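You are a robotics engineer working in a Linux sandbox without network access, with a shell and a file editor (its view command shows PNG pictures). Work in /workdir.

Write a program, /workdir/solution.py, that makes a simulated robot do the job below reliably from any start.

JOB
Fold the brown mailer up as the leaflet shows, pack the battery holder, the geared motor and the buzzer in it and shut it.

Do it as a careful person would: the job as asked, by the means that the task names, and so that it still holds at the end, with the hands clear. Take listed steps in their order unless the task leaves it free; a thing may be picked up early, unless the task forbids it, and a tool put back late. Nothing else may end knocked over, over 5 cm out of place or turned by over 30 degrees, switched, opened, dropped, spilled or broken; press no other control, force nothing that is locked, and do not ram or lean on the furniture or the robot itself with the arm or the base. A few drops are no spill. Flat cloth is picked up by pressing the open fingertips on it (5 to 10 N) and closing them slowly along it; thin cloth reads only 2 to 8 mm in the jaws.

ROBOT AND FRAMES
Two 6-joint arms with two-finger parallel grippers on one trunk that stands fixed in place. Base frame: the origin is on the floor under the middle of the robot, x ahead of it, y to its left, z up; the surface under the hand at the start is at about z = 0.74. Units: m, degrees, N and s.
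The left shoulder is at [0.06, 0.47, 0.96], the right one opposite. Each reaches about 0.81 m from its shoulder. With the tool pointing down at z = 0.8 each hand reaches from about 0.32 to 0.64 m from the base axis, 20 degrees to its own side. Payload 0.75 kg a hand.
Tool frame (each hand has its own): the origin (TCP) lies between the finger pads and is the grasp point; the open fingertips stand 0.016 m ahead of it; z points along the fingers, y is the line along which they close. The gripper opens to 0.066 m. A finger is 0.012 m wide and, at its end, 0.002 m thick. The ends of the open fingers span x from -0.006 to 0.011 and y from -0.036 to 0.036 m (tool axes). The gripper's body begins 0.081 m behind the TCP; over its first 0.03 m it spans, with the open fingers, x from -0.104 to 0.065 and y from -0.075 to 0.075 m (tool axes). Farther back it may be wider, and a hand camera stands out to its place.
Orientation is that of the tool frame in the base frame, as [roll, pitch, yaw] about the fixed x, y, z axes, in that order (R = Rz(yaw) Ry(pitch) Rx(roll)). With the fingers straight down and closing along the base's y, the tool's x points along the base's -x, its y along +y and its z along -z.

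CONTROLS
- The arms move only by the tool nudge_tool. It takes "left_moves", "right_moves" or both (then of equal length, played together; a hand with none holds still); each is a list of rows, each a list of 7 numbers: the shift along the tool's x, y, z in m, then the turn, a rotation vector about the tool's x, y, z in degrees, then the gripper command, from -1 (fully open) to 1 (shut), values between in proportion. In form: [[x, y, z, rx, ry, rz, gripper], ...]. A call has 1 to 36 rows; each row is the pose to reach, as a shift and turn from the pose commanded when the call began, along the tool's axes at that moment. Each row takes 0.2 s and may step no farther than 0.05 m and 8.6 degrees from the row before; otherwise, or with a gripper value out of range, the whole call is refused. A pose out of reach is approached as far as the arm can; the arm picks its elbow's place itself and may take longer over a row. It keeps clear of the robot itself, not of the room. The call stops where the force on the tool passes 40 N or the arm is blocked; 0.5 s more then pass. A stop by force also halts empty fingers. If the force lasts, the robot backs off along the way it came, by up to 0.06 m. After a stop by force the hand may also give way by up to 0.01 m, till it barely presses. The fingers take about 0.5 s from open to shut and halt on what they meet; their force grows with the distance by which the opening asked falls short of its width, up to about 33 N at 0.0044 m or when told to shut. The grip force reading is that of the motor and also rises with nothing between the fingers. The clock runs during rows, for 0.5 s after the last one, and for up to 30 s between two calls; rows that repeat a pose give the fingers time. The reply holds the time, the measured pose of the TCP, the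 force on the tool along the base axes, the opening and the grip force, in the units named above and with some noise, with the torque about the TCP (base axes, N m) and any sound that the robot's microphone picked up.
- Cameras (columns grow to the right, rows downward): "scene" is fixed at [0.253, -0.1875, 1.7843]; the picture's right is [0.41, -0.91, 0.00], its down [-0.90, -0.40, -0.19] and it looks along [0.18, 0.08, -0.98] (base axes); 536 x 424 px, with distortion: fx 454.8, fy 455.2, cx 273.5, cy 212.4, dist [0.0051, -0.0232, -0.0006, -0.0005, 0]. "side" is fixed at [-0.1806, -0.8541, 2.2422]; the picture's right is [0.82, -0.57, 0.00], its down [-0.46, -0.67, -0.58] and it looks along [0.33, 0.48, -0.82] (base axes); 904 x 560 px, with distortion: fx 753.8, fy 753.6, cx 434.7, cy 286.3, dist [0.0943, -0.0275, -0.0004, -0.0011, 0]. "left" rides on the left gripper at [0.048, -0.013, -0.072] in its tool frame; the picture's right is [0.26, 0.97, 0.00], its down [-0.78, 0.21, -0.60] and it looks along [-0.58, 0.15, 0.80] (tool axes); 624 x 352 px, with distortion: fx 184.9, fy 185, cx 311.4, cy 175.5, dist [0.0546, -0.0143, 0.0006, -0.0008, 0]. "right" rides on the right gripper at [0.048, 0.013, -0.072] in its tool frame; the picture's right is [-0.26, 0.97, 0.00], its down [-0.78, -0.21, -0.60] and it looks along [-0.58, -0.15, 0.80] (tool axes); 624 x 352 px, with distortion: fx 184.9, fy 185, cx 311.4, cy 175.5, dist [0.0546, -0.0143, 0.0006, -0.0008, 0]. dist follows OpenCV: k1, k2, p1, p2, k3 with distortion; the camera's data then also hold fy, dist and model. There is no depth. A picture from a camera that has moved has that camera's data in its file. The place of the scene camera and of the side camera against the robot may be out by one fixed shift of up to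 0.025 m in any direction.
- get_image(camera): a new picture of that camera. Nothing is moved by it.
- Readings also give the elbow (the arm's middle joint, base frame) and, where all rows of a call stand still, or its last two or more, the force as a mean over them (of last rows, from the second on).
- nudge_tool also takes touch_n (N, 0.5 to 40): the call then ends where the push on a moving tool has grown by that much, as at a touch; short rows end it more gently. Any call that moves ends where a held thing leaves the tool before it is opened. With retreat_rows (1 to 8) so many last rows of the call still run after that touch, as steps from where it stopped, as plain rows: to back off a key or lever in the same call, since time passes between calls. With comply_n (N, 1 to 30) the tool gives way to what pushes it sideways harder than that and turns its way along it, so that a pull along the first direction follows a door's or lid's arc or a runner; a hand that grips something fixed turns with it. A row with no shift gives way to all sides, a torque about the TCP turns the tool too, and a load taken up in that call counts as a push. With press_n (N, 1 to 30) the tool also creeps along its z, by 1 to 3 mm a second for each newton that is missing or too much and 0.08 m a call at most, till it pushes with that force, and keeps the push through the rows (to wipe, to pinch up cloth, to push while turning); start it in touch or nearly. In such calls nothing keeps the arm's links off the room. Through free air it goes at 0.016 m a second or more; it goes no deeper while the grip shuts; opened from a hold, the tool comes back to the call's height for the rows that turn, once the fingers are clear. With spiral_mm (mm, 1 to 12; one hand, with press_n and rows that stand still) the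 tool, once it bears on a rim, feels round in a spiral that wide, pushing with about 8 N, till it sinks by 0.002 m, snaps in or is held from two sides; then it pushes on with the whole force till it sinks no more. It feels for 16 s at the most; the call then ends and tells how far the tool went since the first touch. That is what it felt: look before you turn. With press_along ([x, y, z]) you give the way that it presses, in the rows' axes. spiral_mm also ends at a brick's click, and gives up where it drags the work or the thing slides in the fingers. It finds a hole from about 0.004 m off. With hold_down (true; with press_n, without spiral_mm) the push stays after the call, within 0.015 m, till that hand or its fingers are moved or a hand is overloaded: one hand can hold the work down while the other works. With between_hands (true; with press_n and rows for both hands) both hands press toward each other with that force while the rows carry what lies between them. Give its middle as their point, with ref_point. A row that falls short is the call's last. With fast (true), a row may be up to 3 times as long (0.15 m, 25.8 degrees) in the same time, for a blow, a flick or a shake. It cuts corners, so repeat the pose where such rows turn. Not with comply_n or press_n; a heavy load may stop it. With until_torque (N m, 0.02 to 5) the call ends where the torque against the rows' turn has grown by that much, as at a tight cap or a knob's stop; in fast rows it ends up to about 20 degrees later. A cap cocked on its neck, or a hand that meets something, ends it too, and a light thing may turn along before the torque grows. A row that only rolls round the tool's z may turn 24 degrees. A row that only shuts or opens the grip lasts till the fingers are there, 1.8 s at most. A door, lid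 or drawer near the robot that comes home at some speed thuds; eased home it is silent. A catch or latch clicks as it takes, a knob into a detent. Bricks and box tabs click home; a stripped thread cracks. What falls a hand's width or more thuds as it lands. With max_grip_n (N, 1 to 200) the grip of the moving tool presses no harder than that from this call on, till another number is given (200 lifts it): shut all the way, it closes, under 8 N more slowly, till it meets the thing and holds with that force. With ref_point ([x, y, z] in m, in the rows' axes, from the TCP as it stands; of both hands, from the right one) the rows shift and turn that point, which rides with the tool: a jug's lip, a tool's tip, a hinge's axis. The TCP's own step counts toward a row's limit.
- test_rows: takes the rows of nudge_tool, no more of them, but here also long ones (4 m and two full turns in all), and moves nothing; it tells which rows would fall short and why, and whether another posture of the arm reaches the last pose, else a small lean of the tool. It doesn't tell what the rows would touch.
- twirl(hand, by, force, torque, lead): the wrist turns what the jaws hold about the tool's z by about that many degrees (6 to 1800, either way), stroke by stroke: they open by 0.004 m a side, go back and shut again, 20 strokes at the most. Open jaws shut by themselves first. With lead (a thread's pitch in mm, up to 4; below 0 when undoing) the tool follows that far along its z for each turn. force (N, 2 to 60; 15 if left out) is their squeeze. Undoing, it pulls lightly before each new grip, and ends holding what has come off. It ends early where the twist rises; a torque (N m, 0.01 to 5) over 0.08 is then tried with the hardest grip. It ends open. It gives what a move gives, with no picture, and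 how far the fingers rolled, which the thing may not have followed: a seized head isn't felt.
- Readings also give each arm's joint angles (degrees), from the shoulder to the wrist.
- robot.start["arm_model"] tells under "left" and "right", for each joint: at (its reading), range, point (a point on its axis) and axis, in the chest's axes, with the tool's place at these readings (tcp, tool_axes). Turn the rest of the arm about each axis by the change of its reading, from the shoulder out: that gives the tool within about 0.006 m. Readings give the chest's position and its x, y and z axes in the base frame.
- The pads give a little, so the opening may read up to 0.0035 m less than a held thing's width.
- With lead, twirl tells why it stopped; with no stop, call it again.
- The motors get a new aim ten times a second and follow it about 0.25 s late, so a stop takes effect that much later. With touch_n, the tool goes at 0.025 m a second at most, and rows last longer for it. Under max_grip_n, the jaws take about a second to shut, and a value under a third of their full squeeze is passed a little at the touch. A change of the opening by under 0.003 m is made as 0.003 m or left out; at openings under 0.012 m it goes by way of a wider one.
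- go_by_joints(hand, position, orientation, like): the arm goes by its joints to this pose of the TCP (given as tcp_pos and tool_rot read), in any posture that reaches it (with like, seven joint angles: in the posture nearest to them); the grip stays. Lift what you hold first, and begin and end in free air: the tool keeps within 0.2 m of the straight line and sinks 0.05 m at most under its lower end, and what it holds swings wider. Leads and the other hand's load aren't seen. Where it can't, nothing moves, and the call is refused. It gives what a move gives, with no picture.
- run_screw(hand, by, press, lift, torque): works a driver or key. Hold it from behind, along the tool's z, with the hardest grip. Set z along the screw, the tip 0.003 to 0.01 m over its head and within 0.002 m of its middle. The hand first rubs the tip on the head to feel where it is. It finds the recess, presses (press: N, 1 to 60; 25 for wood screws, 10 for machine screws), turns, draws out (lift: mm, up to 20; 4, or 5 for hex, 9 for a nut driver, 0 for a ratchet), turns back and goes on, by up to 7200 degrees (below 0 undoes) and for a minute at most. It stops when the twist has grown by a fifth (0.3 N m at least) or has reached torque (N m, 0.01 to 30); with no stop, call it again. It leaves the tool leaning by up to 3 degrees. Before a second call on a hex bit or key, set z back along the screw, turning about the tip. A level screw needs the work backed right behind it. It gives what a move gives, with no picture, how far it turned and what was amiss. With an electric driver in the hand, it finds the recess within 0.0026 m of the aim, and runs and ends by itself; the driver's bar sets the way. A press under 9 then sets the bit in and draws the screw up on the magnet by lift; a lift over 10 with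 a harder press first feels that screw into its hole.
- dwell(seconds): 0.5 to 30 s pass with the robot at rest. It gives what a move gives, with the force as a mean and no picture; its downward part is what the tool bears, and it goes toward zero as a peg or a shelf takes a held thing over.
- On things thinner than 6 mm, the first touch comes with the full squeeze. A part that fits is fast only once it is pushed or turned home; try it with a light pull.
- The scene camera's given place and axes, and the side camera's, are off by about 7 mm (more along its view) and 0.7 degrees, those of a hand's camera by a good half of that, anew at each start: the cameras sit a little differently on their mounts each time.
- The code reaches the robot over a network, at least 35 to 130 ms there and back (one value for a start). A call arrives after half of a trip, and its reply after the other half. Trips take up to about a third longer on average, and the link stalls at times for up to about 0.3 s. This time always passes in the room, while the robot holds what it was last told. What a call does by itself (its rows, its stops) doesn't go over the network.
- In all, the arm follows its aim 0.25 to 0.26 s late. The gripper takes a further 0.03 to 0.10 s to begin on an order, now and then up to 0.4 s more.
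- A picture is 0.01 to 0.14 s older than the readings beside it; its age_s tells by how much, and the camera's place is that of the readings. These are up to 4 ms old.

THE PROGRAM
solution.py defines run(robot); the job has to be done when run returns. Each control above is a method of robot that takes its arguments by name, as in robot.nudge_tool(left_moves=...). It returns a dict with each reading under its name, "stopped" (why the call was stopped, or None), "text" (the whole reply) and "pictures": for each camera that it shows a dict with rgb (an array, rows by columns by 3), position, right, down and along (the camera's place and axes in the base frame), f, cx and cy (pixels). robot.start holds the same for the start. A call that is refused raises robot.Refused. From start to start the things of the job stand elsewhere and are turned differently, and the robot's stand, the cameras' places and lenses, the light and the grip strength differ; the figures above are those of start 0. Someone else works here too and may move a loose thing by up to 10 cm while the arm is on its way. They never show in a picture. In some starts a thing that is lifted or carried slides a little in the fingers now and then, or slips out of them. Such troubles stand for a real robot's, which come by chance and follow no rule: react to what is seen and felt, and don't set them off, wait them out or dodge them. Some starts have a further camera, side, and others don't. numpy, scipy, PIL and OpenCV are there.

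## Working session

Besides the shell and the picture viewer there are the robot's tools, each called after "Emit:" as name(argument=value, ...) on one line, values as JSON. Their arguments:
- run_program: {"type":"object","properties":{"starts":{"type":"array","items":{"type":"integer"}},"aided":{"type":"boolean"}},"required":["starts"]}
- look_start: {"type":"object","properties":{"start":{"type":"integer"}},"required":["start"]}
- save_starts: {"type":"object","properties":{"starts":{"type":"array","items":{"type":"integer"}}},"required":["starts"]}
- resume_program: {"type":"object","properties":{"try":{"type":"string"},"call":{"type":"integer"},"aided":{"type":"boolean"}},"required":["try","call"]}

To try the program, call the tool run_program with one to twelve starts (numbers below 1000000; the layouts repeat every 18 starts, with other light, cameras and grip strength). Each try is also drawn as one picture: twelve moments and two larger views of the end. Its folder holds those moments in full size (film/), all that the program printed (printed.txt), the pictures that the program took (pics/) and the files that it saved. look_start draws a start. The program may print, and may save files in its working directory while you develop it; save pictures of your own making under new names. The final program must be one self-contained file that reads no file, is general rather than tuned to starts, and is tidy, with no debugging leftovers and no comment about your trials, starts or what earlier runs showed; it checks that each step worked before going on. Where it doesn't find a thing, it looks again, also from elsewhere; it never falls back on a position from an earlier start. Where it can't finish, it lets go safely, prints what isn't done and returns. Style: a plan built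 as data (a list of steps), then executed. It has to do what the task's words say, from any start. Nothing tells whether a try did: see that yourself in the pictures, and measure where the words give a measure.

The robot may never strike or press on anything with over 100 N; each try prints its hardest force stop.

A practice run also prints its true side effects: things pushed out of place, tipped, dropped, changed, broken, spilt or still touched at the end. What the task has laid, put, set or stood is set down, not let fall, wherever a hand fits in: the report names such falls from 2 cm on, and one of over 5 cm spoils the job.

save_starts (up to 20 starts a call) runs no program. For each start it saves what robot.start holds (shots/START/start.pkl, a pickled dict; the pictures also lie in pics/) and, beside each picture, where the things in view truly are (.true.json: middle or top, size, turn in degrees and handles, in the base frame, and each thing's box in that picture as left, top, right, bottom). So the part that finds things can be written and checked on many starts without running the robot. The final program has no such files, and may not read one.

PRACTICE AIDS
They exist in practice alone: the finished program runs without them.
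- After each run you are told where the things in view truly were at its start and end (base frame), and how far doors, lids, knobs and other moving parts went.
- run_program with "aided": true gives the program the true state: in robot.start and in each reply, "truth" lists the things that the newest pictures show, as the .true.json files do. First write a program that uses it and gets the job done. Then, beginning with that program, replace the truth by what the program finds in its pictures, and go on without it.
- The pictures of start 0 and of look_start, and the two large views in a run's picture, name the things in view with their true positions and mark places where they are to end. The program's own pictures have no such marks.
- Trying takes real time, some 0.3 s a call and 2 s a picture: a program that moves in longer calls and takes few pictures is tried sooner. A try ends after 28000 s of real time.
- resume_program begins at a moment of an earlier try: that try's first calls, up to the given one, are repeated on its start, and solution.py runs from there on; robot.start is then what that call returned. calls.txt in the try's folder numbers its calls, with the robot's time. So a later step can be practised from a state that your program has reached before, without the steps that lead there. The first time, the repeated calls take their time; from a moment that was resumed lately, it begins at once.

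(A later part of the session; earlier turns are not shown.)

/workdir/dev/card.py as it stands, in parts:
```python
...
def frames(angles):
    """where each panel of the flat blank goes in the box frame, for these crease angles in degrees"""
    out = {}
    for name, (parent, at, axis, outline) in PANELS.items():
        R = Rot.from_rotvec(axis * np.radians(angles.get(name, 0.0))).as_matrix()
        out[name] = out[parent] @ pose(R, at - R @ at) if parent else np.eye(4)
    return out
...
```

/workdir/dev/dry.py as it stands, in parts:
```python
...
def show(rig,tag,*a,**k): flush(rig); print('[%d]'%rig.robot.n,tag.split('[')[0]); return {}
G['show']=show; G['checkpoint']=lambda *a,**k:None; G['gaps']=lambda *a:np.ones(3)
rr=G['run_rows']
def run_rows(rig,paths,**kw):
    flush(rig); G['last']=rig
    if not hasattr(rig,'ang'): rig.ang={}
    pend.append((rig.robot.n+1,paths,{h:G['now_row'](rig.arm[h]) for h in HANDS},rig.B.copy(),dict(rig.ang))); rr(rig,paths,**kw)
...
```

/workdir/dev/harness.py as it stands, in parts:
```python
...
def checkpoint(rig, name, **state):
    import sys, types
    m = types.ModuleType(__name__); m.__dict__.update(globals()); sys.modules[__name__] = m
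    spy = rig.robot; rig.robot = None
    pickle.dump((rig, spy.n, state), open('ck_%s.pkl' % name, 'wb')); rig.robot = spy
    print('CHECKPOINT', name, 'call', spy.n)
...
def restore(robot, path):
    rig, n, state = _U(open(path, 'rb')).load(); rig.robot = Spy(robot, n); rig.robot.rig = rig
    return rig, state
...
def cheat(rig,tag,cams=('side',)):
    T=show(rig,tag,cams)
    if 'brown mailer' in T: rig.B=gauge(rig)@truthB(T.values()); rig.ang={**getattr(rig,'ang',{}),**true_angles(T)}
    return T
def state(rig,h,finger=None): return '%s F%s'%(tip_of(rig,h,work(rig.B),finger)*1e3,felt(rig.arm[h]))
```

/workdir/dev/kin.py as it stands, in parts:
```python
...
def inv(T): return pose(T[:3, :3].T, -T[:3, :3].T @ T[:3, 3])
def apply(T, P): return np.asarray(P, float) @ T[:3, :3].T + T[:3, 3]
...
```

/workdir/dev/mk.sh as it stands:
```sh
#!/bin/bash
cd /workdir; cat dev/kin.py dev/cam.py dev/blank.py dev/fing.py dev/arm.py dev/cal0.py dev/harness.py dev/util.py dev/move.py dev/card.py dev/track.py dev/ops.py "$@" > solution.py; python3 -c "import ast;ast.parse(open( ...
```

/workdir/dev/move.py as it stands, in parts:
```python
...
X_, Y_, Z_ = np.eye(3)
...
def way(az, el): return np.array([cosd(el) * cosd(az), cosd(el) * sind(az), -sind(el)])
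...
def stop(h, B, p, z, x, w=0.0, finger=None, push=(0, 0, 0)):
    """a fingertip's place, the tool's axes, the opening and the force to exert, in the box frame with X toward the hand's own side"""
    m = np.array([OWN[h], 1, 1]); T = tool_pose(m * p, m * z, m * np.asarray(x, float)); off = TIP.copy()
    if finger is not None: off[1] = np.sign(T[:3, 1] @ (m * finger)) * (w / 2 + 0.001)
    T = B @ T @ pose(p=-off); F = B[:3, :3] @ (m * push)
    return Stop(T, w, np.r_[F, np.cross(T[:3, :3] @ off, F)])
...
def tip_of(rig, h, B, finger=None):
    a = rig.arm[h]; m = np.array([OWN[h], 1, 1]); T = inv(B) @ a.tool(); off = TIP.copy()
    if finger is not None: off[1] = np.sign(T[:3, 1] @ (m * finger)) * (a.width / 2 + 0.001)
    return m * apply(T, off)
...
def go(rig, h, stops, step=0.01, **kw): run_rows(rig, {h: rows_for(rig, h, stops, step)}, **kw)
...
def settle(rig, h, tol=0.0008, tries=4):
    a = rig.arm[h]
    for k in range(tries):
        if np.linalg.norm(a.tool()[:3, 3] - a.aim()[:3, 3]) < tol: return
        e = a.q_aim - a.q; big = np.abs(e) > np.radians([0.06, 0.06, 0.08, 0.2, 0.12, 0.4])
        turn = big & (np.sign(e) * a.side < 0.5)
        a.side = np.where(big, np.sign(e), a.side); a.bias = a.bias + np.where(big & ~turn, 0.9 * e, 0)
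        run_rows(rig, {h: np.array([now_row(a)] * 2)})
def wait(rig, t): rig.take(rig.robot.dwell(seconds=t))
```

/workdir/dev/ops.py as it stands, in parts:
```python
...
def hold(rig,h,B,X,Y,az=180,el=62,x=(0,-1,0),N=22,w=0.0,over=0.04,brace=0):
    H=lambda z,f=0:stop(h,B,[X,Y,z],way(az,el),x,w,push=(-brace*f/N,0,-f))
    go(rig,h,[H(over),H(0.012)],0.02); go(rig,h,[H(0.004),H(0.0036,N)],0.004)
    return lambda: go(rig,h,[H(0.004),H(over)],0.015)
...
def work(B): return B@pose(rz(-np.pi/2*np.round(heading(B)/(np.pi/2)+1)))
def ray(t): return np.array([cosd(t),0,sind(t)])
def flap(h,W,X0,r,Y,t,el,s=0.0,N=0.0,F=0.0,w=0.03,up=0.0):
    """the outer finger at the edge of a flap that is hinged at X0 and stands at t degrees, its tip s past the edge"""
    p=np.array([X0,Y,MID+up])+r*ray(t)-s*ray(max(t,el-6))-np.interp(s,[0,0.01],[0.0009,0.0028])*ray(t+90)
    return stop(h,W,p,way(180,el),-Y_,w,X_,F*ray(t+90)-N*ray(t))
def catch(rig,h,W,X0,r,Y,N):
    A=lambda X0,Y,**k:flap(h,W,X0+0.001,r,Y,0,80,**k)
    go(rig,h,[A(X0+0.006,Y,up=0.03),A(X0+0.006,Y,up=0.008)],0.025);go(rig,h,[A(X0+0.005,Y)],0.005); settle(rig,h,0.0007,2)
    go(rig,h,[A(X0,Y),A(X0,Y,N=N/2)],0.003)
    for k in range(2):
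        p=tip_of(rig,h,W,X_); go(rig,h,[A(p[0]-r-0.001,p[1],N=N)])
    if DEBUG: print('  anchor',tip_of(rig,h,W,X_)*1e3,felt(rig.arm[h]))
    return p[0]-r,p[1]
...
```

Emit:
resume_program(try="032_start14", call=59, aided=true)

```text
start 14: the program ran to its end; ended at 214 s after 70 calls; force stops 0; side effects: none; picture: runs/033_start14/film.png
truly, at the start (base frame, m): brown mailer middle [0.309, -0.025, 0.741], turned -104.0 degrees; battery holder middle [0.396, 0.338, 0.749], turned 33.0 degrees; brown mailer inside top [0.313, -0.026, 0.743], turned -104.0 degrees; geared motor middle [0.352, -0.459, 0.749], turned 122.0 degrees; buzzer middle [0.489, -0.262, 0.748], turned 80.0 degrees; brown mailer left outer wall middle [0.341, 0.104, 0.741], turned to -0.0 degrees (shut 90.0, open 0.0); brown mailer left back ear middle [0.428, 0.071, 0.741], turned to 0.0 degrees (shut 90.0, open 0.0); brown mailer left wall top middle [0.35, 0.14, 0.741], turned to 0.0 degrees (shut 90.0, open 0.0); brown mailer left front ear middle [0.25, 0.115, 0.741], turned to -0.0 degrees (shut 90.0, open 0.0); brown mailer right back ear middle [0.368, -0.165, 0.741], turned to 0.0 degrees (shut 90.0, open 0.0); brown mailer back wall middle [0.399, -0.047, 0.741], turned to -0.0 degrees (shut 90.0, open 0.0); brown mailer left inner wall middle [0.359, 0.176, 0.741], turned to 0.0 degrees (shut 90.0, open 0.0); brown mailer right lid wing middle [0.461, -0.179, 0.741], turned to 0.0 degrees (shut 90.0, open 0.0); brown mailer right inner wall middle [0.259, -0.225, 0.741], turned to 0.0 degrees (shut 90.0, open 0.0); brown mailer front wall middle [0.219, -0.002, 0.741], turned to 0.0 degrees (shut 90.0, open 0.0); brown mailer right wall top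 middle [0.268, -0.189, 0.741], turned to 0.0 degrees (shut 90.0, open 0.0)
truly, at the end (base frame, m): brown mailer middle [0.353, 0.008, 0.742], turned -4.0 degrees; battery holder middle [0.421, 0.413, 0.749], turned 35.0 degrees; brown mailer inside top [0.353, 0.012, 0.743], turned -4.0 degrees; geared motor middle [0.352, -0.459, 0.749], turned 122.0 degrees; buzzer middle [0.489, -0.262, 0.748], turned 80.0 degrees; brown mailer front wall middle [0.346, -0.084, 0.744], turned to 4.0 degrees (shut 90.0, open 0.0); brown mailer back wall middle [0.36, 0.101, 0.742], turned to -0.0 degrees (shut 90.0, open 0.0); brown mailer left front ear middle [0.225, -0.073, 0.744], turned to 0.1 degrees (shut 90.0, open 0.0); brown mailer left outer wall middle [0.221, 0.019, 0.742], turned to 0.1 degrees (shut 90.0, open 0.0); brown mailer left back ear middle [0.239, 0.109, 0.742], turned to 0.0 degrees (shut 90.0, open 0.0); brown mailer left wall top middle [0.184, 0.022, 0.742], turned to 0.1 degrees (shut 90.0, open 0.0); brown mailer right front ear middle [0.467, -0.092, 0.744], turned to 0.0 degrees (shut 90.0, open 0.0); brown mailer right outer wall middle [0.485, -0.002, 0.742], turned to 0.0 degrees (shut 90.0, open 0.0); brown mailer right back ear middle [0.481, 0.09, 0.742], turned to 0.1 degrees (shut 90.0, open 0.0); brown mailer lid middle [0.367, 0.192, 0.742], turned to -0.0 degrees (shut 90.0, open 0.0); brown mailer left inner wall middle [0.147, 0.025, 0.742], turned to -0.0 degrees (shut 90.0, open 0.0)
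truly, parts that move: brown mailer left outer wall turns from 90 (shut) to 0 (open) degrees: -0 at the start, -0 to 0.1 on the way, 0.1 at the end; brown mailer left back ear turns from 90 (shut) to 0 (open) degrees: 0 at the start, 0 to 0 on the way, 0 at the end; brown mailer left wall top turns from 90 (shut) to 0 (open) degrees: 0 at the start, 0 to 0.1 on the way, 0.1 at the end; brown mailer left front ear turns from 90 (shut) to 0 (open) degrees: -0 at the start, -0 to 0.1 on the way, 0.1 at the end; brown mailer right back ear turns from 90 (shut) to 0 (open) degrees: 0 at the start, 0 to 0.1 on the way, 0.1 at the end; brown mailer back wall turns from 90 (shut) to 0 (open) degrees: -0 at the start, -0 to -0 on the way, -0 at the end; brown mailer left inner wall turns from 90 (shut) to 0 (open) degrees: 0 at the start, 0 to 0 on the way, -0 at the end; brown mailer right lid wing turns from 90 (shut) to 0 (open) degrees: 0 at the start, 0 to 0 on the way, 0 at the end
[63] held: M[0.36, -0.062, 0.741] 1.0 t0 
  anchor [119.  -26.3   1.3] [-1.4 10.4  2.4]
[72] 14 [105.8 -31.9  18.9] F[-2.2  2.9  4.4]: M[0.359, -0.053, 0.741] 1.0 t0 
[74]    [ 98.8 -37.2  21.1] F[0.7 0.5 1. ]: M[0.359, -0.053, 0.741] 1.0 t0 
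[77] free: M[0.359, -0.053, 0.742] 1.0 t0 
[81] held: M[0.358, -0.052, 0.741] 1.0 t0 
  anchor [ 77.3 -48.7   6.1] [-1.9  9.7 -1.1]
[88] 20 [ 79.9 -54.   10.4] F[-5.3  4.4 22. ]: M[0.357, -0.038, 0.741] 1.0 t0 F=1.2
[90]    [ 80.  -54.   10.6] F[-5.   4.9 21.2]: M[0.357, -0.038, 0.741] 1.0 t0 F=1.2
[93] free: M[0.357, -0.04, 0.742] 1.0 t0 F=1.2
[97] held: M[0.356, -0.04, 0.741] 1.0 t0 F=1.2
  anchor [ 76.5 -43.1   7.4] [-5.2 15.4 -0.6]
[106] 26 [ 77.8 -48.4  10.9] F[-11.3   6.3  23.7]: M[0.355, 0.008, 0.741] -4.0 t0 F=0.4
[108]    [ 77.8 -48.4  11.2] F[-10.9   6.9  22.8]: M[0.355, 0.008, 0.741] -4.0 t0 F=0.4
[111] free: M[0.353, 0.006, 0.742] -4.0 t0 F=0.4
[115] held: M[0.353, 0.007, 0.741] -4.0 t0 F=0.4
  anchor [125.5 -30.2   2.6] [ 2.2 22.1 -3. ]
[124] 22 [ 93.  -53.7  39.9] F[ 1.1  0.5 -0.3]: M[0.353, 0.009, 0.741] -4.0 t0 F=4.0
[126]    [ 93.8 -51.6  40. ] F[ 0.6  1.2 -0.9]: M[0.353, 0.009, 0.741] -4.0 t0 F=4.0
[129] free: M[0.353, 0.008, 0.742] -4.0 t0 F=4.0
CHECKPOINT F call 129
```

```bash
cd /workdir
cat > dev/exp21.py <<'E'
def run(robot):
    rig,st=restore(robot,'/workdir/runs/032_start14/ck_R.pkl'); f='right'; b='left'; W=work(rig.B); A=rig.ang
    go(rig,b,[stop(b,W,[0.31,0,0.05],way(180,80),-Y_,0.03)],0.03)
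    up=hold(rig,f,W,0.01,0,el=66); cheat(rig,'held'); W=work(rig.B)
    X0,Y=catch(rig,b,W,0.059,0.244,0,8)
    for t in (12,24,36):
        go(rig,b,[flap(b,W,X0,0.244,Y,u,80,0,8,1.2) for u in (t-6,t)],0.01); rig.ang['back']=t; show(rig,'%d '%t+state(rig,b,X_),('side',))
    go(rig,b,[flap(b,W,X0,0.244,Y,u,80,0,4) for u in (30,24,18,12)]+[flap(b,W,X0,0.244,Y,10,80),flap(b,W,X0+0.02,0.244,Y,10,80)],0.015); rig.ang['back']=8; up(); cheat(rig,'free')
    if rig.ang['back']<2.5: return
    checkpoint(rig,'peeled'); W=work(rig.B)
    go(rig,f,[stop(f,W,[0.16,0,0.06],way(180,60),-Y_,0.05,X_)],0.03)
    up=hold(rig,b,W,0.11,0,el=66,N=12); cheat(rig,'rocked')
    U=lambda X,z:stop(f,W,[X,-0.03,z],way(180,40),-Y_,OPEN,X_)
    go(rig,f,[U(0.17,0.02),U(0.145,0.0025)],0.02); settle(rig,f,0.001,2); go(rig,f,[U(0.108,0.0025)]); up(); rig.ang['front']=11; cheat(rig,'under')
    up=hold(rig,b,W,0.007,-0.02,el=60,N=24); cheat(rig,'held'); W=work(rig.B)
    for t,w in ((30,OPEN),(60,0.05),(90,0.03),(120,0.03),(150,0.03)):
        go(rig,f,[flap(f,W,0.059,0.068,-0.03,u,39,0.018,0,6,w) for u in (t-15,t)],0.006); rig.ang['front']=t; show(rig,'%d '%t+state(rig,f,X_),('side',))
    wait(rig,30); go(rig,f,[flap(f,W,0.059,0.068,-0.03,t,39,0.018) for t in (135,120,105,90,75)],0.012); rig.ang['front']=90; up(); cheat(rig,'free')
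    checkpoint(rig,'F')
E
dev/mk.sh dev/exp21.py; python3 dev/dry.py | grep -v '^\[\|anchor'
```

```text
   71  l.fin-:tuck -3@0.7
   75  l.tip-:back -3@0.8 l.fin+:lid 2@1.0
   78  l.tip-:back -3@0.1 l.fin+:lid 2@0.1 r.fin-:front -5@0.7
   81  r.fin-:front 0@1.0
   82  r.tip-:front -2@0.4
   85  l.root-/tip+:HAND 6@1.0
```

Emit:
resume_program(try="032_start14", call=59, aided=true)

```text
start 14: the program ran to its end; ended at 148 s after 20 calls; force stops 0; side effects: none; picture: runs/034_start14/film.png
truly, at the start (base frame, m): brown mailer middle [0.309, -0.025, 0.741], turned -104.0 degrees; battery holder middle [0.396, 0.338, 0.749], turned 33.0 degrees; brown mailer inside top [0.313, -0.026, 0.743], turned -104.0 degrees; geared motor middle [0.352, -0.459, 0.749], turned 122.0 degrees; buzzer middle [0.489, -0.262, 0.748], turned 80.0 degrees; brown mailer left outer wall middle [0.341, 0.104, 0.741], turned to -0.0 degrees (shut 90.0, open 0.0); brown mailer left back ear middle [0.428, 0.071, 0.741], turned to 0.0 degrees (shut 90.0, open 0.0); brown mailer left wall top middle [0.35, 0.14, 0.741], turned to 0.0 degrees (shut 90.0, open 0.0); brown mailer left front ear middle [0.25, 0.115, 0.741], turned to -0.0 degrees (shut 90.0, open 0.0); brown mailer right back ear middle [0.368, -0.165, 0.741], turned to 0.0 degrees (shut 90.0, open 0.0); brown mailer back wall middle [0.399, -0.047, 0.741], turned to -0.0 degrees (shut 90.0, open 0.0); brown mailer left inner wall middle [0.359, 0.176, 0.741], turned to 0.0 degrees (shut 90.0, open 0.0); brown mailer right lid wing middle [0.461, -0.179, 0.741], turned to 0.0 degrees (shut 90.0, open 0.0); brown mailer right inner wall middle [0.259, -0.225, 0.741], turned to 0.0 degrees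 (shut 90.0, open 0.0); brown mailer front wall middle [0.219, -0.002, 0.741], turned to 0.0 degrees (shut 90.0, open 0.0); brown mailer right wall top middle [0.268, -0.189, 0.741], turned to 0.0 degrees (shut 90.0, open 0.0)
truly, at the end (base frame, m): brown mailer middle [0.36, -0.064, 0.742], turned 0.0 degrees; battery holder middle [0.421, 0.413, 0.749], turned 35.0 degrees; brown mailer inside top [0.36, -0.06, 0.743], turned 0.0 degrees; geared motor middle [0.352, -0.459, 0.749], turned 122.0 degrees; buzzer middle [0.489, -0.262, 0.748], turned 80.0 degrees; brown mailer tuck flap middle [0.357, 0.209, 0.742], turned to -0.1 degrees (shut 90.0, open 0.0); brown mailer front wall middle [0.361, -0.156, 0.742], turned to 0.0 degrees (shut 90.0, open 0.0); brown mailer back wall middle [0.359, 0.03, 0.742], turned to -0.0 degrees (shut 90.0, open 0.0); brown mailer lid middle [0.358, 0.121, 0.742], turned to 0.2 degrees (shut 90.0, open 0.0); brown mailer right outer wall middle [0.492, -0.062, 0.742], turned to 0.0 degrees (shut 90.0, open 0.0); brown mailer left outer wall middle [0.227, -0.065, 0.742], turned to 0.0 degrees (shut 90.0, open 0.0); brown mailer right front ear middle [0.482, -0.154, 0.742], turned to 0.0 degrees (shut 90.0, open 0.0); brown mailer left front ear middle [0.239, -0.156, 0.742], turned to 0.1 degrees (shut 90.0, open 0.0); brown mailer right back ear middle [0.48, 0.029, 0.742], turned to 0.1 degrees (shut 90.0, open 0.0); brown mailer left back ear middle [0.238, 0.027, 0.742], turned to 0.0 degrees (shut 90.0, open 0.0); brown mailer right lid wing middle [0.471, 0.122, 0.742], turned to -0.1 degrees (shut 90.0, open 0.0)
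truly, parts that move: brown mailer left outer wall turns from 90 (shut) to 0 (open) degrees: -0 at the start, -0 to -0 on the way, 0 at the end; brown mailer left back ear turns from 90 (shut) to 0 (open) degrees: 0 at the start, 0 to 0 on the way, 0 at the end; brown mailer left wall top turns from 90 (shut) to 0 (open) degrees: 0 at the start, 0 to 0.1 on the way, 0.1 at the end; brown mailer left front ear turns from 90 (shut) to 0 (open) degrees: -0 at the start, -0 to 0.1 on the way, 0.1 at the end; brown mailer right back ear turns from 90 (shut) to 0 (open) degrees: 0 at the start, 0 to 0.1 on the way, 0.1 at the end; brown mailer back wall turns from 90 (shut) to 0 (open) degrees: -0 at the start, -0 to 11.7 on the way, -0 at the end; brown mailer left inner wall turns from 90 (shut) to 0 (open) degrees: 0 at the start, 0 to 0 on the way, 0 at the end; brown mailer right lid wing turns from 90 (shut) to 0 (open) degrees: 0 at the start, -0.1 to 0 on the way, -0.1 at the end
[63] held: M[0.36, -0.062, 0.741] 1.0 t0 
  anchor [301.7   3.1   0.5] [-1.5 -6.5  2.1]
[72] 12 [295.9   4.4  49. ] F[-5.7 -2.9 10.4]: M[0.36, -0.064, 0.741] 0.0 t0 Bk=5.2 lid=7.6 tuck=2.8
[74] 24 [279.1   4.1  97.4] F[-9.1  1.  10.1]: M[0.36, -0.064, 0.741] 0.0 t0 Bk=11.7 lid=14.2 tuck=5.8
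[76] 36 [243.8  -3.4 142.1] F[-6.8  6.9  7.4]: M[0.36, -0.064, 0.741] 0.0 t0 lid=0.2
[79] free: M[0.36, -0.064, 0.742] 0.0 t0 lid=0.2
```

```bash
cd /workdir; cat >> dev/harness.py <<'E'
def rel(rig,h,name,finger=None):
    W=work(rig.B); p=apply(W,tip_of(rig,h,W,finger)*[OWN[h],1,1]); return apply(inv(rig.B@frames(rig.ang)[name]),p)*1e3
E
cat > dev/exp22.py <<'E'
def run(robot):
    rig,st=restore(robot,'/workdir/runs/032_start14/ck_R.pkl'); f='right'; b='left'; W=work(rig.B); A=rig.ang
    go(rig,b,[stop(b,W,[0.31,0,0.05],way(180,80),-Y_,0.03)],0.03)
    up=hold(rig,f,W,0.01,0,el=66); cheat(rig,'held'); W=work(rig.B)
    def see(t): cheat(rig,t,('side','scene')); print('      ',rel(rig,b,'tuck',X_))
    X0,Y=catch(rig,b,W,0.059,0.244,0,10); see('caught')
    for t in (4,10,18,24,30):
        go(rig,b,[flap(b,W,X0,0.244,Y,u,80,0,10,1.2) for u in (t-3,t)],0.01); see('%d'%t)
        if t in (10,18): wait(rig,10); see('wait')
E
dev/mk.sh dev/exp22.py
```

```text
(no output)
```

Emit:
resume_program(try="032_start14", call=59, aided=true)

```text
start 14: the program ran to its end; ended at 166 s after 34 calls; force stops 0; side effects: homework box is still touched; picture: runs/035_start14/film.png
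truly, at the start (base frame, m): brown mailer middle [0.309, -0.025, 0.741], turned -104.0 degrees; battery holder middle [0.396, 0.338, 0.749], turned 33.0 degrees; brown mailer inside top [0.313, -0.026, 0.743], turned -104.0 degrees; geared motor middle [0.352, -0.459, 0.749], turned 122.0 degrees; buzzer middle [0.489, -0.262, 0.748], turned 80.0 degrees; brown mailer left outer wall middle [0.341, 0.104, 0.741], turned to -0.0 degrees (shut 90.0, open 0.0); brown mailer left back ear middle [0.428, 0.071, 0.741], turned to 0.0 degrees (shut 90.0, open 0.0); brown mailer left wall top middle [0.35, 0.14, 0.741], turned to 0.0 degrees (shut 90.0, open 0.0); brown mailer left front ear middle [0.25, 0.115, 0.741], turned to -0.0 degrees (shut 90.0, open 0.0); brown mailer right back ear middle [0.368, -0.165, 0.741], turned to 0.0 degrees (shut 90.0, open 0.0); brown mailer back wall middle [0.399, -0.047, 0.741], turned to -0.0 degrees (shut 90.0, open 0.0); brown mailer left inner wall middle [0.359, 0.176, 0.741], turned to 0.0 degrees (shut 90.0, open 0.0); brown mailer right lid wing middle [0.461, -0.179, 0.741], turned to 0.0 degrees (shut 90.0, open 0.0); brown mailer right inner wall middle [0.259, -0.225, 0.741], turned to 0.0 degrees (shut 90.0, open 0.0); brown mailer front wall middle [0.219, -0.002, 0.741], turned to 0.0 degrees (shut 90.0, open 0.0); brown mailer right wall top middle [0.268, -0.189, 0.741], turned to 0.0 degrees (shut 90.0, open 0.0)
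truly, at the end (base frame, m): brown mailer middle [0.36, -0.064, 0.741], turned 1.0 degrees; battery holder middle [0.421, 0.413, 0.749], turned 35.0 degrees; brown mailer inside top [0.36, -0.06, 0.743], turned 1.0 degrees; geared motor middle [0.352, -0.459, 0.749], turned 122.0 degrees; buzzer middle [0.489, -0.262, 0.748], turned 80.0 degrees; brown mailer front wall middle [0.361, -0.157, 0.742], turned to 0.0 degrees (shut 90.0, open 0.0); brown mailer back wall middle [0.359, 0.029, 0.741], turned to -0.0 degrees (shut 90.0, open 0.0); brown mailer right outer wall middle [0.492, -0.063, 0.741], turned to -0.0 degrees (shut 90.0, open 0.0); brown mailer tuck flap middle [0.357, 0.208, 0.751], turned to 0.3 degrees (shut 90.0, open 0.0); brown mailer left outer wall middle [0.227, -0.066, 0.742], turned to 0.0 degrees (shut 90.0, open 0.0); brown mailer right front ear middle [0.482, -0.155, 0.742], turned to 0.0 degrees (shut 90.0, open 0.0); brown mailer left front ear middle [0.239, -0.157, 0.742], turned to 0.1 degrees (shut 90.0, open 0.0); brown mailer lid middle [0.358, 0.12, 0.745], turned to 3.6 degrees (shut 90.0, open 0.0); brown mailer right back ear middle [0.48, 0.028, 0.742], turned to 0.1 degrees (shut 90.0, open 0.0); brown mailer left back ear middle [0.238, 0.026, 0.742], turned to 0.0 degrees (shut 90.0, open 0.0); brown mailer right wall top middle [0.53, -0.063, 0.742], turned to 0.1 degrees (shut 90.0, open 0.0)
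truly, parts that move: brown mailer left outer wall turns from 90 (shut) to 0 (open) degrees: -0 at the start, -0 to 0.1 on the way, 0 at the end; brown mailer left back ear turns from 90 (shut) to 0 (open) degrees: 0 at the start, 0 to 0 on the way, 0 at the end; brown mailer left wall top turns from 90 (shut) to 0 (open) degrees: 0 at the start, 0 to 0.1 on the way, 0.1 at the end; brown mailer left front ear turns from 90 (shut) to 0 (open) degrees: -0 at the start, -0 to 0.1 on the way, 0.1 at the end; brown mailer right back ear turns from 90 (shut) to 0 (open) degrees: 0 at the start, 0 to 0.1 on the way, 0.1 at the end; brown mailer back wall turns from 90 (shut) to 0 (open) degrees: -0 at the start, -0 to 10.7 on the way, -0 at the end; brown mailer left inner wall turns from 90 (shut) to 0 (open) degrees: 0 at the start, 0 to 0 on the way, 0 at the end; brown mailer right lid wing turns from 90 (shut) to 0 (open) degrees: 0 at the start, 0 to 0 on the way, 0 at the end
[63] held: M[0.36, -0.062, 0.741] 1.0 t0 
  anchor [300.4   3.1   0.5] [-1.8 -8.3  2.1]
[72] caught: M[0.36, -0.064, 0.741] 1.0 t0 
       [  3.2 302.4   0.5]
[75] 4: M[0.36, -0.064, 0.741] 1.0 t0 Bk=1.6 lid=2.5
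       [  3.3 302.4   0.4]
[78] 10: M[0.36, -0.064, 0.741] 1.0 t0 Bk=4.1 lid=6.8 tuck=2.5
       [  3.2 302.5   0.9]
[81] wait: M[0.36, -0.064, 0.741] 1.0 t0 Bk=4.1 lid=6.8 tuck=2.5
       [  3.2 302.4   1. ]
[84] 18: M[0.36, -0.064, 0.741] 1.0 t0 Bk=8.0 lid=11.9 tuck=5.3
       [  3.2 302.3   1.2]
[87] wait: M[0.36, -0.064, 0.741] 1.0 t0 Bk=8.0 lid=11.9 tuck=5.6
       [  3.3 302.3   1.4]
[90] 24: M[0.36, -0.064, 0.741] 1.0 t0 Bk=10.7 lid=16.0 tuck=7.0
       [  2.8 302.4   2.1]
[93] 30: M[0.36, -0.064, 0.741] 1.0 t0 lid=3.6 tuck=0.3
       [ -5.8 263.4 113.7]
```

```bash
cd /workdir
cat > dev/exp21.py <<'E'
def run(robot):
    rig,st=restore(robot,'/workdir/runs/032_start14/ck_R.pkl'); f='right'; b='left'; W=work(rig.B); A=rig.ang
    go(rig,b,[stop(b,W,[0.31,0,0.05],way(180,80),-Y_,0.03)],0.03)
    up=hold(rig,f,W,0.015,0,el=58); cheat(rig,'held'); W=work(rig.B)
    X0,Y=catch(rig,b,W,0.059,0.244,0,9); P=lambda t,N,out=0:flap(b,W,X0+out,0.244,Y,t,80+t,0,N,min(N,1.2))
    go(rig,b,[P(t,9) for t in (7,14,21,28)],0.01); rig.ang['back']=28; cheat(rig,'top',('side','scene')); print(rel(rig,b,'tuck',X_))
    go(rig,b,[P(t,5) for t in (21,14,8)]+[P(8,0),P(8,0,0.02)],0.015); rig.ang['back']=3; cheat(rig,'free',('side','scene'))
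    if rig.ang['back']+rig.ang.get('lid',0)<2.5: return
    U=lambda h,X,Y,z:stop(h,W,[X,Y,z],way(180,40),-Y_,OPEN,X_)
    go(rig,b,[U(b,0.335,0,0.02),U(b,0.315,0,0.002)],0.02); settle(rig,b,0.001,2); go(rig,b,[U(b,0.292,0,0.002)])
    L=lambda t,F=1.7:flap(b,W,0.059,0.244,0,t,np.interp(t,[0,40,110],[40,30,20]),0.03,0,F,OPEN)
    for t in (30,70,110):
        go(rig,b,[L(u) for u in range(max(t-32,6),t+1,8)],0.015); rig.ang['back']=t; show(rig,'%d '%t+state(rig,b,X_),('side',))
    wait(rig,5); go(rig,b,[L(u,0) for u in range(102,39,-10)],0.025); rig.ang['back']=52; up(); cheat(rig,'free',('side','scene'))
    checkpoint(rig,'bk1'); W=work(rig.B); t=rig.ang['back']+0.72*rig.ang.get('lid',0)
    go(rig,f,[U(f,0.16,-0.04,0.09),U(f,0.18,-0.04,0.02)],0.03)
    K=lambda r,t:stop(b,W,0.059*X_+r*ray(t),way(180,85),-Y_)
    go(rig,b,[K(0.28,t-14),K(0.28,t+9),K(0.22,t+7)],0.03); go(rig,b,[K(0.22,t-7)],0.008); cheat(rig,'rocked')
    go(rig,f,[U(f,0.145,-0.04,0.003),U(f,0.108,-0.04,0.003)]); go(rig,b,[K(0.22,t+7)]); rig.ang['front']=11; cheat(rig,'under')
    up=hold(rig,b,W,0.007,0.012,el=72,N=24); cheat(rig,'held'); W=work(rig.B)
    E=lambda t,F=6:flap(f,W,0.059,0.068,-0.04,t,np.interp(t,[15,90,150],[40,28,30]),0.018,0,F,np.interp(t,[30,90],[OPEN,0.03]))
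    for t in (30,60,90,120,150):
        go(rig,f,[E(t-15),E(t)],0.006); rig.ang['front']=t; show(rig,'%d '%t+state(rig,f,X_),('side',))
    wait(rig,30); go(rig,f,[E(t,0) for t in (135,120,105,90,75)],0.012); rig.ang['front']=90; up(); cheat(rig,'free')
    checkpoint(rig,'F')
E
dev/mk.sh dev/exp21.py; python3 dev/dry.py | grep -v 'anchor'
```

```text
[62] held
[68] top
[  0.  303.9   0.1]
   69  l.fin-:tuck -3@0.4
[69] free
   71  l.fin+:tuck 2@1.0
[72] 30 
[73] 70 
[74] 110 
[77] free
   80  l.root-:tuck -7@1.0
[80] rocked
   82  l.fin-:tuck -6@0.2 r.fin-:front -5@0.8
[82] under
   84  l.rail:lid 2@1.0
[84] held
   85  l.rail:lid 2@0.2 r.fin-:front -0@0.2
[85] 30 
   86  l.rail:lid 2@0.2
[86] 60 
   87  l.rail:lid 2@0.2
[87] 90 
   88  l.rail:lid 2@0.2
[88] 120 
   89  l.rail:lid 2@0.2 l.rail/root+:HAND 10@0.7 l.fin-:front 1@1.0
[89] 150 
   91  l.rail/root+:HAND 10@0.1 l.rail:lid 2@0.1
   92  l.rail:lid 2@0.1
[92] free
```

```bash
cd /workdir; sed -i 's/0.007,0.012,el=72/0.011,0.014,el=76/' dev/exp21.py; dev/mk.sh dev/exp21.py; python3 dev/dry.py | tail -6
```

```text
[87] 90 
[88] 120 
   89  l.rail/root+:HAND 7@0.7 l.root-:front 2@1.0
[89] 150 
   91  l.rail/root+:HAND 7@0.1
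[92] free
```

Emit:
resume_program(try="032_start14", call=59, aided=true)

```text
start 14: the program ran to its end; ended at 143 s after 17 calls; force stops 0; side effects: homework box is still touched; picture: runs/036_start14/film.png
truly, at the start (base frame, m): brown mailer middle [0.309, -0.025, 0.741], turned -104.0 degrees; battery holder middle [0.396, 0.338, 0.749], turned 33.0 degrees; brown mailer inside top [0.313, -0.026, 0.743], turned -104.0 degrees; geared motor middle [0.352, -0.459, 0.749], turned 122.0 degrees; buzzer middle [0.489, -0.262, 0.748], turned 80.0 degrees; brown mailer left outer wall middle [0.341, 0.104, 0.741], turned to -0.0 degrees (shut 90.0, open 0.0); brown mailer left back ear middle [0.428, 0.071, 0.741], turned to 0.0 degrees (shut 90.0, open 0.0); brown mailer left wall top middle [0.35, 0.14, 0.741], turned to 0.0 degrees (shut 90.0, open 0.0); brown mailer left front ear middle [0.25, 0.115, 0.741], turned to -0.0 degrees (shut 90.0, open 0.0); brown mailer right back ear middle [0.368, -0.165, 0.741], turned to 0.0 degrees (shut 90.0, open 0.0); brown mailer back wall middle [0.399, -0.047, 0.741], turned to -0.0 degrees (shut 90.0, open 0.0); brown mailer left inner wall middle [0.359, 0.176, 0.741], turned to 0.0 degrees (shut 90.0, open 0.0); brown mailer right lid wing middle [0.461, -0.179, 0.741], turned to 0.0 degrees (shut 90.0, open 0.0); brown mailer right inner wall middle [0.259, -0.225, 0.741], turned to 0.0 degrees (shut 90.0, open 0.0); brown mailer front wall middle [0.219, -0.002, 0.741], turned to 0.0 degrees (shut 90.0, open 0.0); brown mailer right wall top middle [0.268, -0.189, 0.741], turned to 0.0 degrees (shut 90.0, open 0.0)
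truly, at the end (base frame, m): brown mailer middle [0.36, -0.063, 0.741], turned 1.0 degrees; battery holder middle [0.421, 0.413, 0.749], turned 35.0 degrees; brown mailer inside top [0.36, -0.059, 0.743], turned 1.0 degrees; geared motor middle [0.352, -0.459, 0.749], turned 122.0 degrees; buzzer middle [0.489, -0.262, 0.748], turned 80.0 degrees; brown mailer tuck flap middle [0.357, 0.209, 0.748], turned to 0.4 degrees (shut 90.0, open 0.0); brown mailer front wall middle [0.361, -0.156, 0.742], turned to 0.0 degrees (shut 90.0, open 0.0); brown mailer back wall middle [0.359, 0.03, 0.741], turned to -0.0 degrees (shut 90.0, open 0.0); brown mailer lid middle [0.358, 0.121, 0.744], turned to 2.4 degrees (shut 90.0, open 0.0); brown mailer right outer wall middle [0.492, -0.062, 0.742], turned to 0.0 degrees (shut 90.0, open 0.0); brown mailer right front ear middle [0.482, -0.153, 0.742], turned to 0.0 degrees (shut 90.0, open 0.0); brown mailer left outer wall middle [0.227, -0.064, 0.742], turned to 0.0 degrees (shut 90.0, open 0.0); brown mailer left front ear middle [0.24, -0.156, 0.742], turned to 0.1 degrees (shut 90.0, open 0.0); brown mailer right back ear middle [0.48, 0.03, 0.742], turned to 0.0 degrees (shut 90.0, open 0.0); brown mailer right wall top middle [0.53, -0.061, 0.742], turned to 0.1 degrees (shut 90.0, open 0.0); brown mailer right lid wing middle [0.47, 0.123, 0.744], turned to -0.0 degrees (shut 90.0, open 0.0)
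truly, parts that move: brown mailer left outer wall turns from 90 (shut) to 0 (open) degrees: -0 at the start, -0 to -0 on the way, 0 at the end; brown mailer left back ear turns from 90 (shut) to 0 (open) degrees: 0 at the start, 0 to 0 on the way, 0 at the end; brown mailer left wall top turns from 90 (shut) to 0 (open) degrees: 0 at the start, 0 to 0.1 on the way, 0.1 at the end; brown mailer left front ear turns from 90 (shut) to 0 (open) degrees: -0 at the start, -0 to 0.1 on the way, 0.1 at the end; brown mailer right back ear turns from 90 (shut) to 0 (open) degrees: 0 at the start, 0 to 0.1 on the way, 0 at the end; brown mailer back wall turns from 90 (shut) to 0 (open) degrees: -0 at the start, -0 to -0 on the way, -0 at the end; brown mailer left inner wall turns from 90 (shut) to 0 (open) degrees: 0 at the start, 0 to 0 on the way, 0 at the end; brown mailer right lid wing turns from 90 (shut) to 0 (open) degrees: 0 at the start, 0 to 0 on the way, -0 at the end
[63] held: M[0.36, -0.062, 0.741] 1.0 t0 
  anchor [301.7   2.    1.2] [-0.  -8.4 -0.4]
[73] top: M[0.36, -0.063, 0.741] 1.0 t0 lid=2.4 tuck=0.4
[ -5.  265.  107.5]
[76] free: M[0.36, -0.063, 0.741] 1.0 t0 lid=2.4 tuck=0.4
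```

```bash
cd /workdir; sed -i "s/rig.ang.get('lid',0)<2.5: return/rig.ang.get('lid',0)<1.3: return/" dev/exp21.py; sed -i 's/np.interp(s,\[0,0.01\],\[0.0009,0.0028\])/np.interp(s,[0,0.01],[0.0013,0.0028])/' dev/ops.py; dev/mk.sh dev/exp21.py
```

```text
(no output)
```

Emit:
resume_program(try="032_start14", call=59, aided=true)

```text
start 14: the program crashed; ended at 139 s after 11 calls; force stops 1, the hardest at 40 N; side effects: homework box is still touched; picture: runs/037_start14/film.png
truly, at the start (base frame, m): brown mailer middle [0.309, -0.025, 0.741], turned -104.0 degrees; battery holder middle [0.396, 0.338, 0.749], turned 33.0 degrees; brown mailer inside top [0.313, -0.026, 0.743], turned -104.0 degrees; geared motor middle [0.352, -0.459, 0.749], turned 122.0 degrees; buzzer middle [0.489, -0.262, 0.748], turned 80.0 degrees; brown mailer left outer wall middle [0.341, 0.104, 0.741], turned to -0.0 degrees (shut 90.0, open 0.0); brown mailer left back ear middle [0.428, 0.071, 0.741], turned to 0.0 degrees (shut 90.0, open 0.0); brown mailer left wall top middle [0.35, 0.14, 0.741], turned to 0.0 degrees (shut 90.0, open 0.0); brown mailer left front ear middle [0.25, 0.115, 0.741], turned to -0.0 degrees (shut 90.0, open 0.0); brown mailer right back ear middle [0.368, -0.165, 0.741], turned to 0.0 degrees (shut 90.0, open 0.0); brown mailer back wall middle [0.399, -0.047, 0.741], turned to -0.0 degrees (shut 90.0, open 0.0); brown mailer left inner wall middle [0.359, 0.176, 0.741], turned to 0.0 degrees (shut 90.0, open 0.0); brown mailer right lid wing middle [0.461, -0.179, 0.741], turned to 0.0 degrees (shut 90.0, open 0.0); brown mailer right inner wall middle [0.259, -0.225, 0.741], turned to 0.0 degrees (shut 90.0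, open 0.0); brown mailer front wall middle [0.219, -0.002, 0.741], turned to 0.0 degrees (shut 90.0, open 0.0); brown mailer right wall top middle [0.268, -0.189, 0.741], turned to 0.0 degrees (shut 90.0, open 0.0)
truly, at the end (base frame, m): brown mailer middle [0.36, -0.063, 0.741], turned 1.0 degrees; battery holder middle [0.421, 0.413, 0.749], turned 35.0 degrees; brown mailer inside top [0.36, -0.059, 0.743], turned 1.0 degrees; geared motor middle [0.352, -0.459, 0.749], turned 122.0 degrees; buzzer middle [0.489, -0.262, 0.748], turned 80.0 degrees; brown mailer front wall middle [0.361, -0.156, 0.742], turned to 0.0 degrees (shut 90.0, open 0.0); brown mailer tuck flap middle [0.357, 0.209, 0.747], turned to 0.5 degrees (shut 90.0, open 0.0); brown mailer back wall middle [0.359, 0.03, 0.741], turned to -0.0 degrees (shut 90.0, open 0.0); brown mailer right outer wall middle [0.493, -0.061, 0.742], turned to 0.1 degrees (shut 90.0, open 0.0); brown mailer lid middle [0.358, 0.122, 0.743], turned to 1.9 degrees (shut 90.0, open 0.0); brown mailer right front ear middle [0.483, -0.153, 0.742], turned to 0.1 degrees (shut 90.0, open 0.0); brown mailer left outer wall middle [0.228, -0.064, 0.742], turned to 0.0 degrees (shut 90.0, open 0.0); brown mailer left front ear middle [0.24, -0.156, 0.742], turned to 0.1 degrees (shut 90.0, open 0.0); brown mailer right back ear middle [0.48, 0.03, 0.742], turned to 0.0 degrees (shut 90.0, open 0.0); brown mailer right wall top middle [0.53, -0.061, 0.742], turned to 0.1 degrees (shut 90.0, open 0.0); brown mailer left back ear middle [0.238, 0.027, 0.742], turned to 0.0 degrees (shut 90.0, open 0.0)
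truly, parts that move: brown mailer left outer wall turns from 90 (shut) to 0 (open) degrees: -0 at the start, -0 to -0 on the way, 0 at the end; brown mailer left back ear turns from 90 (shut) to 0 (open) degrees: 0 at the start, 0 to 0 on the way, 0 at the end; brown mailer left wall top turns from 90 (shut) to 0 (open) degrees: 0 at the start, 0 to 0.1 on the way, 0.1 at the end; brown mailer left front ear turns from 90 (shut) to 0 (open) degrees: -0 at the start, -0 to 0.1 on the way, 0.1 at the end; brown mailer right back ear turns from 90 (shut) to 0 (open) degrees: 0 at the start, 0 to 0.1 on the way, 0 at the end; brown mailer back wall turns from 90 (shut) to 0 (open) degrees: -0 at the start, -0 to -0 on the way, -0 at the end; brown mailer left inner wall turns from 90 (shut) to 0 (open) degrees: 0 at the start, 0 to 0 on the way, 0 at the end; brown mailer right lid wing turns from 90 (shut) to 0 (open) degrees: 0 at the start, 0 to 0 on the way, 0 at the end
[63] held: M[0.36, -0.062, 0.741] 1.0 t0 
  anchor [301.3   0.4   1.1] [ 0.1 -8.8 -1.9]
   [70] stopped in row 12 (right hand): the force on the tool passed its limit at 40 N (the readings are from after the stop); the commanded pose is now the measured one
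Traceback (most recent call last):
  File "solution.py", line 670, in run
    go(rig,b,[P(t,9) for t in (7,14,21,28)],0.01); rig.ang['back']=28; cheat(rig,'top',('side','scene')); print(rel(rig,b,'tuck',X_))
    ~~^^^^^^^^^^^^^^^^^^^^^^^^^^^^^^^^^^^^^^^^^^^
  File "solution.py", line 457, in go
    def go(rig, h, stops, step=0.01, **kw): run_rows(rig, {h: rows_for(rig, h, stops, step)}, **kw)
                                            ~~~~~~~~^^^^^^^^^^^^^^^^^^^^^^^^^^^^^^^^^^^^^^^^^^^^^^^
  File "solution.py", line 456, in run_rows
    if rig.reply['stopped'] or 'out of reach' in rig.reply['text']: raise Trouble(rig.reply['stopped'] or 'short')
                                                                    ^^^^^^^^^^^^^^^^^^^^^^^^^^^^^^^^^^^^^^^^^^^^^^
<run_path>.Trouble: stopped in row 12 (right hand): the force on the tool passed its limit at 40 N (the readings are from after the stop); the commanded pose is now the measured one
```

```bash
cd /workdir; grep -h 'right_ft_force' runs/037_start14/texts.txt | head -12 | cut -c1-100; tail -22 runs/037_start14/texts.txt | cut -c1-250
```

```text
right_ft_force: [5.2, 4.8, -4.9]
right_ft_force: [-4.2, -4.1, 4.8]
right_ft_force: [4.7, 3.4, 17.2]
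right_ft_force: [3.2, 3.5, 17.3]
right_ft_force: [2.8, 4.0, 16.2]
right_ft_force: [3.0, 3.8, 17.4]
right_ft_force: [0.5, 0.7, 17.3]
right_ft_force: [-0.9, -1.2, 18.5]
right_ft_force: [-0.1, -0.4, 17.4]
right_ft_force: [3.0, 2.8, 3.2]
[70] clock: 139.3
left_tcp_pos: [0.3575, 0.1818, 0.8602]
left_tool_rot: [164.0, 2.7, -179.1]
left_ft_force: [2.6, -4.5, 1.8]
left_torque: [0.17, 0.17, 0.07]
left_grip_width: 0.0296
left_finger_force: 0.0
left_joint angles: [49.9, 26.8, 0.0, 92.9, -12.7, 71.6, 56.3]
left_elbow: [0.1809, 0.3261, 1.2009]
right_tcp_pos: [0.3627, -0.0874, 0.7536]
right_tool_rot: [149.5, 5.0, -176.8]
right_ft_force: [3.0, 2.8, 3.2]
right_torque: [-0.02, 0.15, 0.15]
right_grip_width: 0.0
right_finger_force: 0.0
right_joint angles: [43.7, 36.5, 0.0, 106.7, 58.9, 23.3, -13.3]
right_elbow: [0.2241, -0.314, 1.166]
left joints allow a turn about the tool's z of: [230.0, -120.0]
chest position: [-0.0001, -0.0001, 0.96]
chest axes: [[1.0, 0.0, 0.0], [0.0, 1.0, 0.0], [0.0, 0.0, 1.0]]
stops so far: 1, the hardest at 40 N
stopped in row 12 (right hand): the force on the tool passed its limit at 40 N (the readings are from after the stop); the commanded pose is now the measured one
```

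```bash
cd /workdir
sed -i "s/flap(b,W,X0+out,0.244,Y,t,80+t,0,N,min(N,1.2))/flap(b,W,X0+out,0.244-0.007*(t\/28)**2,Y,t,80+0.6*t,0,N,min(N,1.2))/" dev/exp21.py; dev/mk.sh dev/exp21.py
```

```text
(no output)
```

Emit:
resume_program(try="032_start14", call=59, aided=true)

```text
start 14: the program ran to its end; ended at 232 s after 56 calls; force stops 0; side effects: none; picture: runs/038_start14/film.png
truly, at the start (base frame, m): brown mailer middle [0.309, -0.025, 0.741], turned -104.0 degrees; battery holder middle [0.396, 0.338, 0.749], turned 33.0 degrees; brown mailer inside top [0.313, -0.026, 0.743], turned -104.0 degrees; geared motor middle [0.352, -0.459, 0.749], turned 122.0 degrees; buzzer middle [0.489, -0.262, 0.748], turned 80.0 degrees; brown mailer left outer wall middle [0.341, 0.104, 0.741], turned to -0.0 degrees (shut 90.0, open 0.0); brown mailer left back ear middle [0.428, 0.071, 0.741], turned to 0.0 degrees (shut 90.0, open 0.0); brown mailer left wall top middle [0.35, 0.14, 0.741], turned to 0.0 degrees (shut 90.0, open 0.0); brown mailer left front ear middle [0.25, 0.115, 0.741], turned to -0.0 degrees (shut 90.0, open 0.0); brown mailer right back ear middle [0.368, -0.165, 0.741], turned to 0.0 degrees (shut 90.0, open 0.0); brown mailer back wall middle [0.399, -0.047, 0.741], turned to -0.0 degrees (shut 90.0, open 0.0); brown mailer left inner wall middle [0.359, 0.176, 0.741], turned to 0.0 degrees (shut 90.0, open 0.0); brown mailer right lid wing middle [0.461, -0.179, 0.741], turned to 0.0 degrees (shut 90.0, open 0.0); brown mailer right inner wall middle [0.259, -0.225, 0.741], turned to 0.0 degrees (shut 90.0, open 0.0); brown mailer front wall middle [0.219, -0.002, 0.741], turned to 0.0 degrees (shut 90.0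, open 0.0); brown mailer right wall top middle [0.268, -0.189, 0.741], turned to 0.0 degrees (shut 90.0, open 0.0)
truly, at the end (base frame, m): brown mailer middle [0.36, -0.056, 0.741], turned -1.0 degrees; battery holder middle [0.421, 0.413, 0.749], turned 35.0 degrees; geared motor middle [0.352, -0.459, 0.749], turned 122.0 degrees; buzzer middle [0.489, -0.262, 0.748], turned 80.0 degrees; brown mailer front wall middle [0.359, -0.117, 0.775], turned to 85.0 degrees (shut 90.0, open 0.0); brown mailer back wall middle [0.362, 0.029, 0.764], turned to 40.8 degrees (shut 90.0, open 0.0); brown mailer left front ear middle [0.237, -0.118, 0.774], turned to -6.2 degrees (shut 90.0, open 0.0); brown mailer right front ear middle [0.48, -0.123, 0.774], turned to -6.2 degrees (shut 90.0, open 0.0); brown mailer right outer wall middle [0.492, -0.058, 0.742], turned to 0.1 degrees (shut 90.0, open 0.0); brown mailer right back ear middle [0.483, 0.026, 0.763], turned to 0.1 degrees (shut 90.0, open 0.0); brown mailer left outer wall middle [0.227, -0.053, 0.742], turned to 0.1 degrees (shut 90.0, open 0.0); brown mailer lid middle [0.363, 0.089, 0.832], turned to 13.0 degrees (shut 90.0, open 0.0); brown mailer left back ear middle [0.24, 0.031, 0.763], turned to 0.0 degrees (shut 90.0, open 0.0); brown mailer right wall top middle [0.53, -0.059, 0.742], turned to 0.1 degrees (shut 90.0, open 0.0); brown mailer left wall top middle [0.19, -0.052, 0.742], turned to 0.1 degrees (shut 90.0, open 0.0); brown mailer right lid wing middle [0.475, 0.087, 0.832], turned to 0.0 degrees (shut 90.0, open 0.0)
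truly, parts that move: brown mailer left outer wall turns from 90 (shut) to 0 (open) degrees: -0 at the start, -0 to 0.2 on the way, 0.1 at the end; brown mailer left back ear turns from 90 (shut) to 0 (open) degrees: 0 at the start, 0 to 0 on the way, 0 at the end; brown mailer left wall top turns from 90 (shut) to 0 (open) degrees: 0 at the start, 0 to 0.1 on the way, 0.1 at the end; brown mailer left front ear turns from 90 (shut) to 0 (open) degrees: -0 at the start, -17.1 to 0.1 on the way, -6.2 at the end; brown mailer right back ear turns from 90 (shut) to 0 (open) degrees: 0 at the start, 0 to 0.1 on the way, 0.1 at the end; brown mailer back wall turns from 90 (shut) to 0 (open) degrees: -0 at the start, -0 to 88.8 on the way, 40.8 at the end; brown mailer left inner wall turns from 90 (shut) to 0 (open) degrees: 0 at the start, 0 to 0 on the way, 0 at the end; brown mailer right lid wing turns from 90 (shut) to 0 (open) degrees: 0 at the start, 0 to 0 on the way, 0 at the end
[63] held: M[0.36, -0.062, 0.741] 1.0 t0 
  anchor [300.5   2.1   0.8] [-0.5 -8.3 -0.7]
[73] top: M[0.36, -0.064, 0.741] 0.0 t0 Bk=2.5 lid=32.0 tuck=8.9
[ -2.4 302.8   1.3]
[76] free: M[0.36, -0.064, 0.741] 0.0 t0 lid=10.1 tuck=1.0
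[82] 30 [246.2  -5.4 103.3] F[-4.6  5.5  9.7]: M[0.36, -0.064, 0.741] 0.0 t0 Bk=11.7 lid=24.9 tuck=1.2
[84] 70 [133.4  -2.9 201.2] F[-6.2  8.9  5.4]: M[0.36, -0.064, 0.741] 0.0 t0 Bk=46.8 lid=32.5 tuck=2.3
[86] 110 [-13.5  -3.8 204.4] F[-1.8  4.4  1.5]: M[0.36, -0.064, 0.741] 0.0 t0 Bk=87.3 lid=31.7 tuck=2.3
[91] free: M[0.36, -0.064, 0.741] 0.0 t0 Bk=44.1 lid=14.4 tuck=1.4
CHECKPOINT bk1 call 91
[95] rocked: M[0.36, -0.063, 0.745] 0.0 t3 Bk=40.7 lid=13.0 tuck=0.9
[98] under: M[0.36, -0.058, 0.746] 0.0 t4 Bk=40.8 lid=13.0 tuck=0.9
[101] held: M[0.36, -0.057, 0.741] -1.0 t0 Bk=40.7 F=9.5 lid=13.0 ROW=0.3
[103] 30 [106.6 -38.5  21.7] F[0.5 5.9 6.3]: M[0.359, -0.056, 0.741] -1.0 t0 Bk=40.8 F=27.3 lid=13.0 ROW=0.2
[105] 60 [ 86.5 -39.5  43.5] F[-0.2  4.8  3.5]: M[0.359, -0.056, 0.741] -1.0 t0 Bk=40.8 F=58.8 lid=13.0 ROW=0.2
[107] 90 [ 61.6 -40.5  52. ] F[ 1.8  8.2 -2.6]: M[0.359, -0.056, 0.741] -1.0 t0 Bk=40.8 F=89.0 lid=13.0 ROW=0.2
[109] 120 [ 35.9 -39.7  46.1] F[-0.8  3.7 -2.9]: M[0.359, -0.056, 0.741] -1.0 t0 Bk=40.8 F=119.3 lid=13.0 ROW=0.2
[111] 150 [ 19.2 -39.4  33.5] F[  7.6  16.8 -19.9]: M[0.359, -0.056, 0.741] -1.0 t0 Bk=40.8 F=142.4 LFE=-15.0 LOW=0.2 lid=13.0 RFE=-15.0
[115] free: M[0.36, -0.056, 0.741] -1.0 t0 Bk=40.8 F=85.0 LFE=-6.2 lid=13.0 RFE=-6.2
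CHECKPOINT F call 115
```

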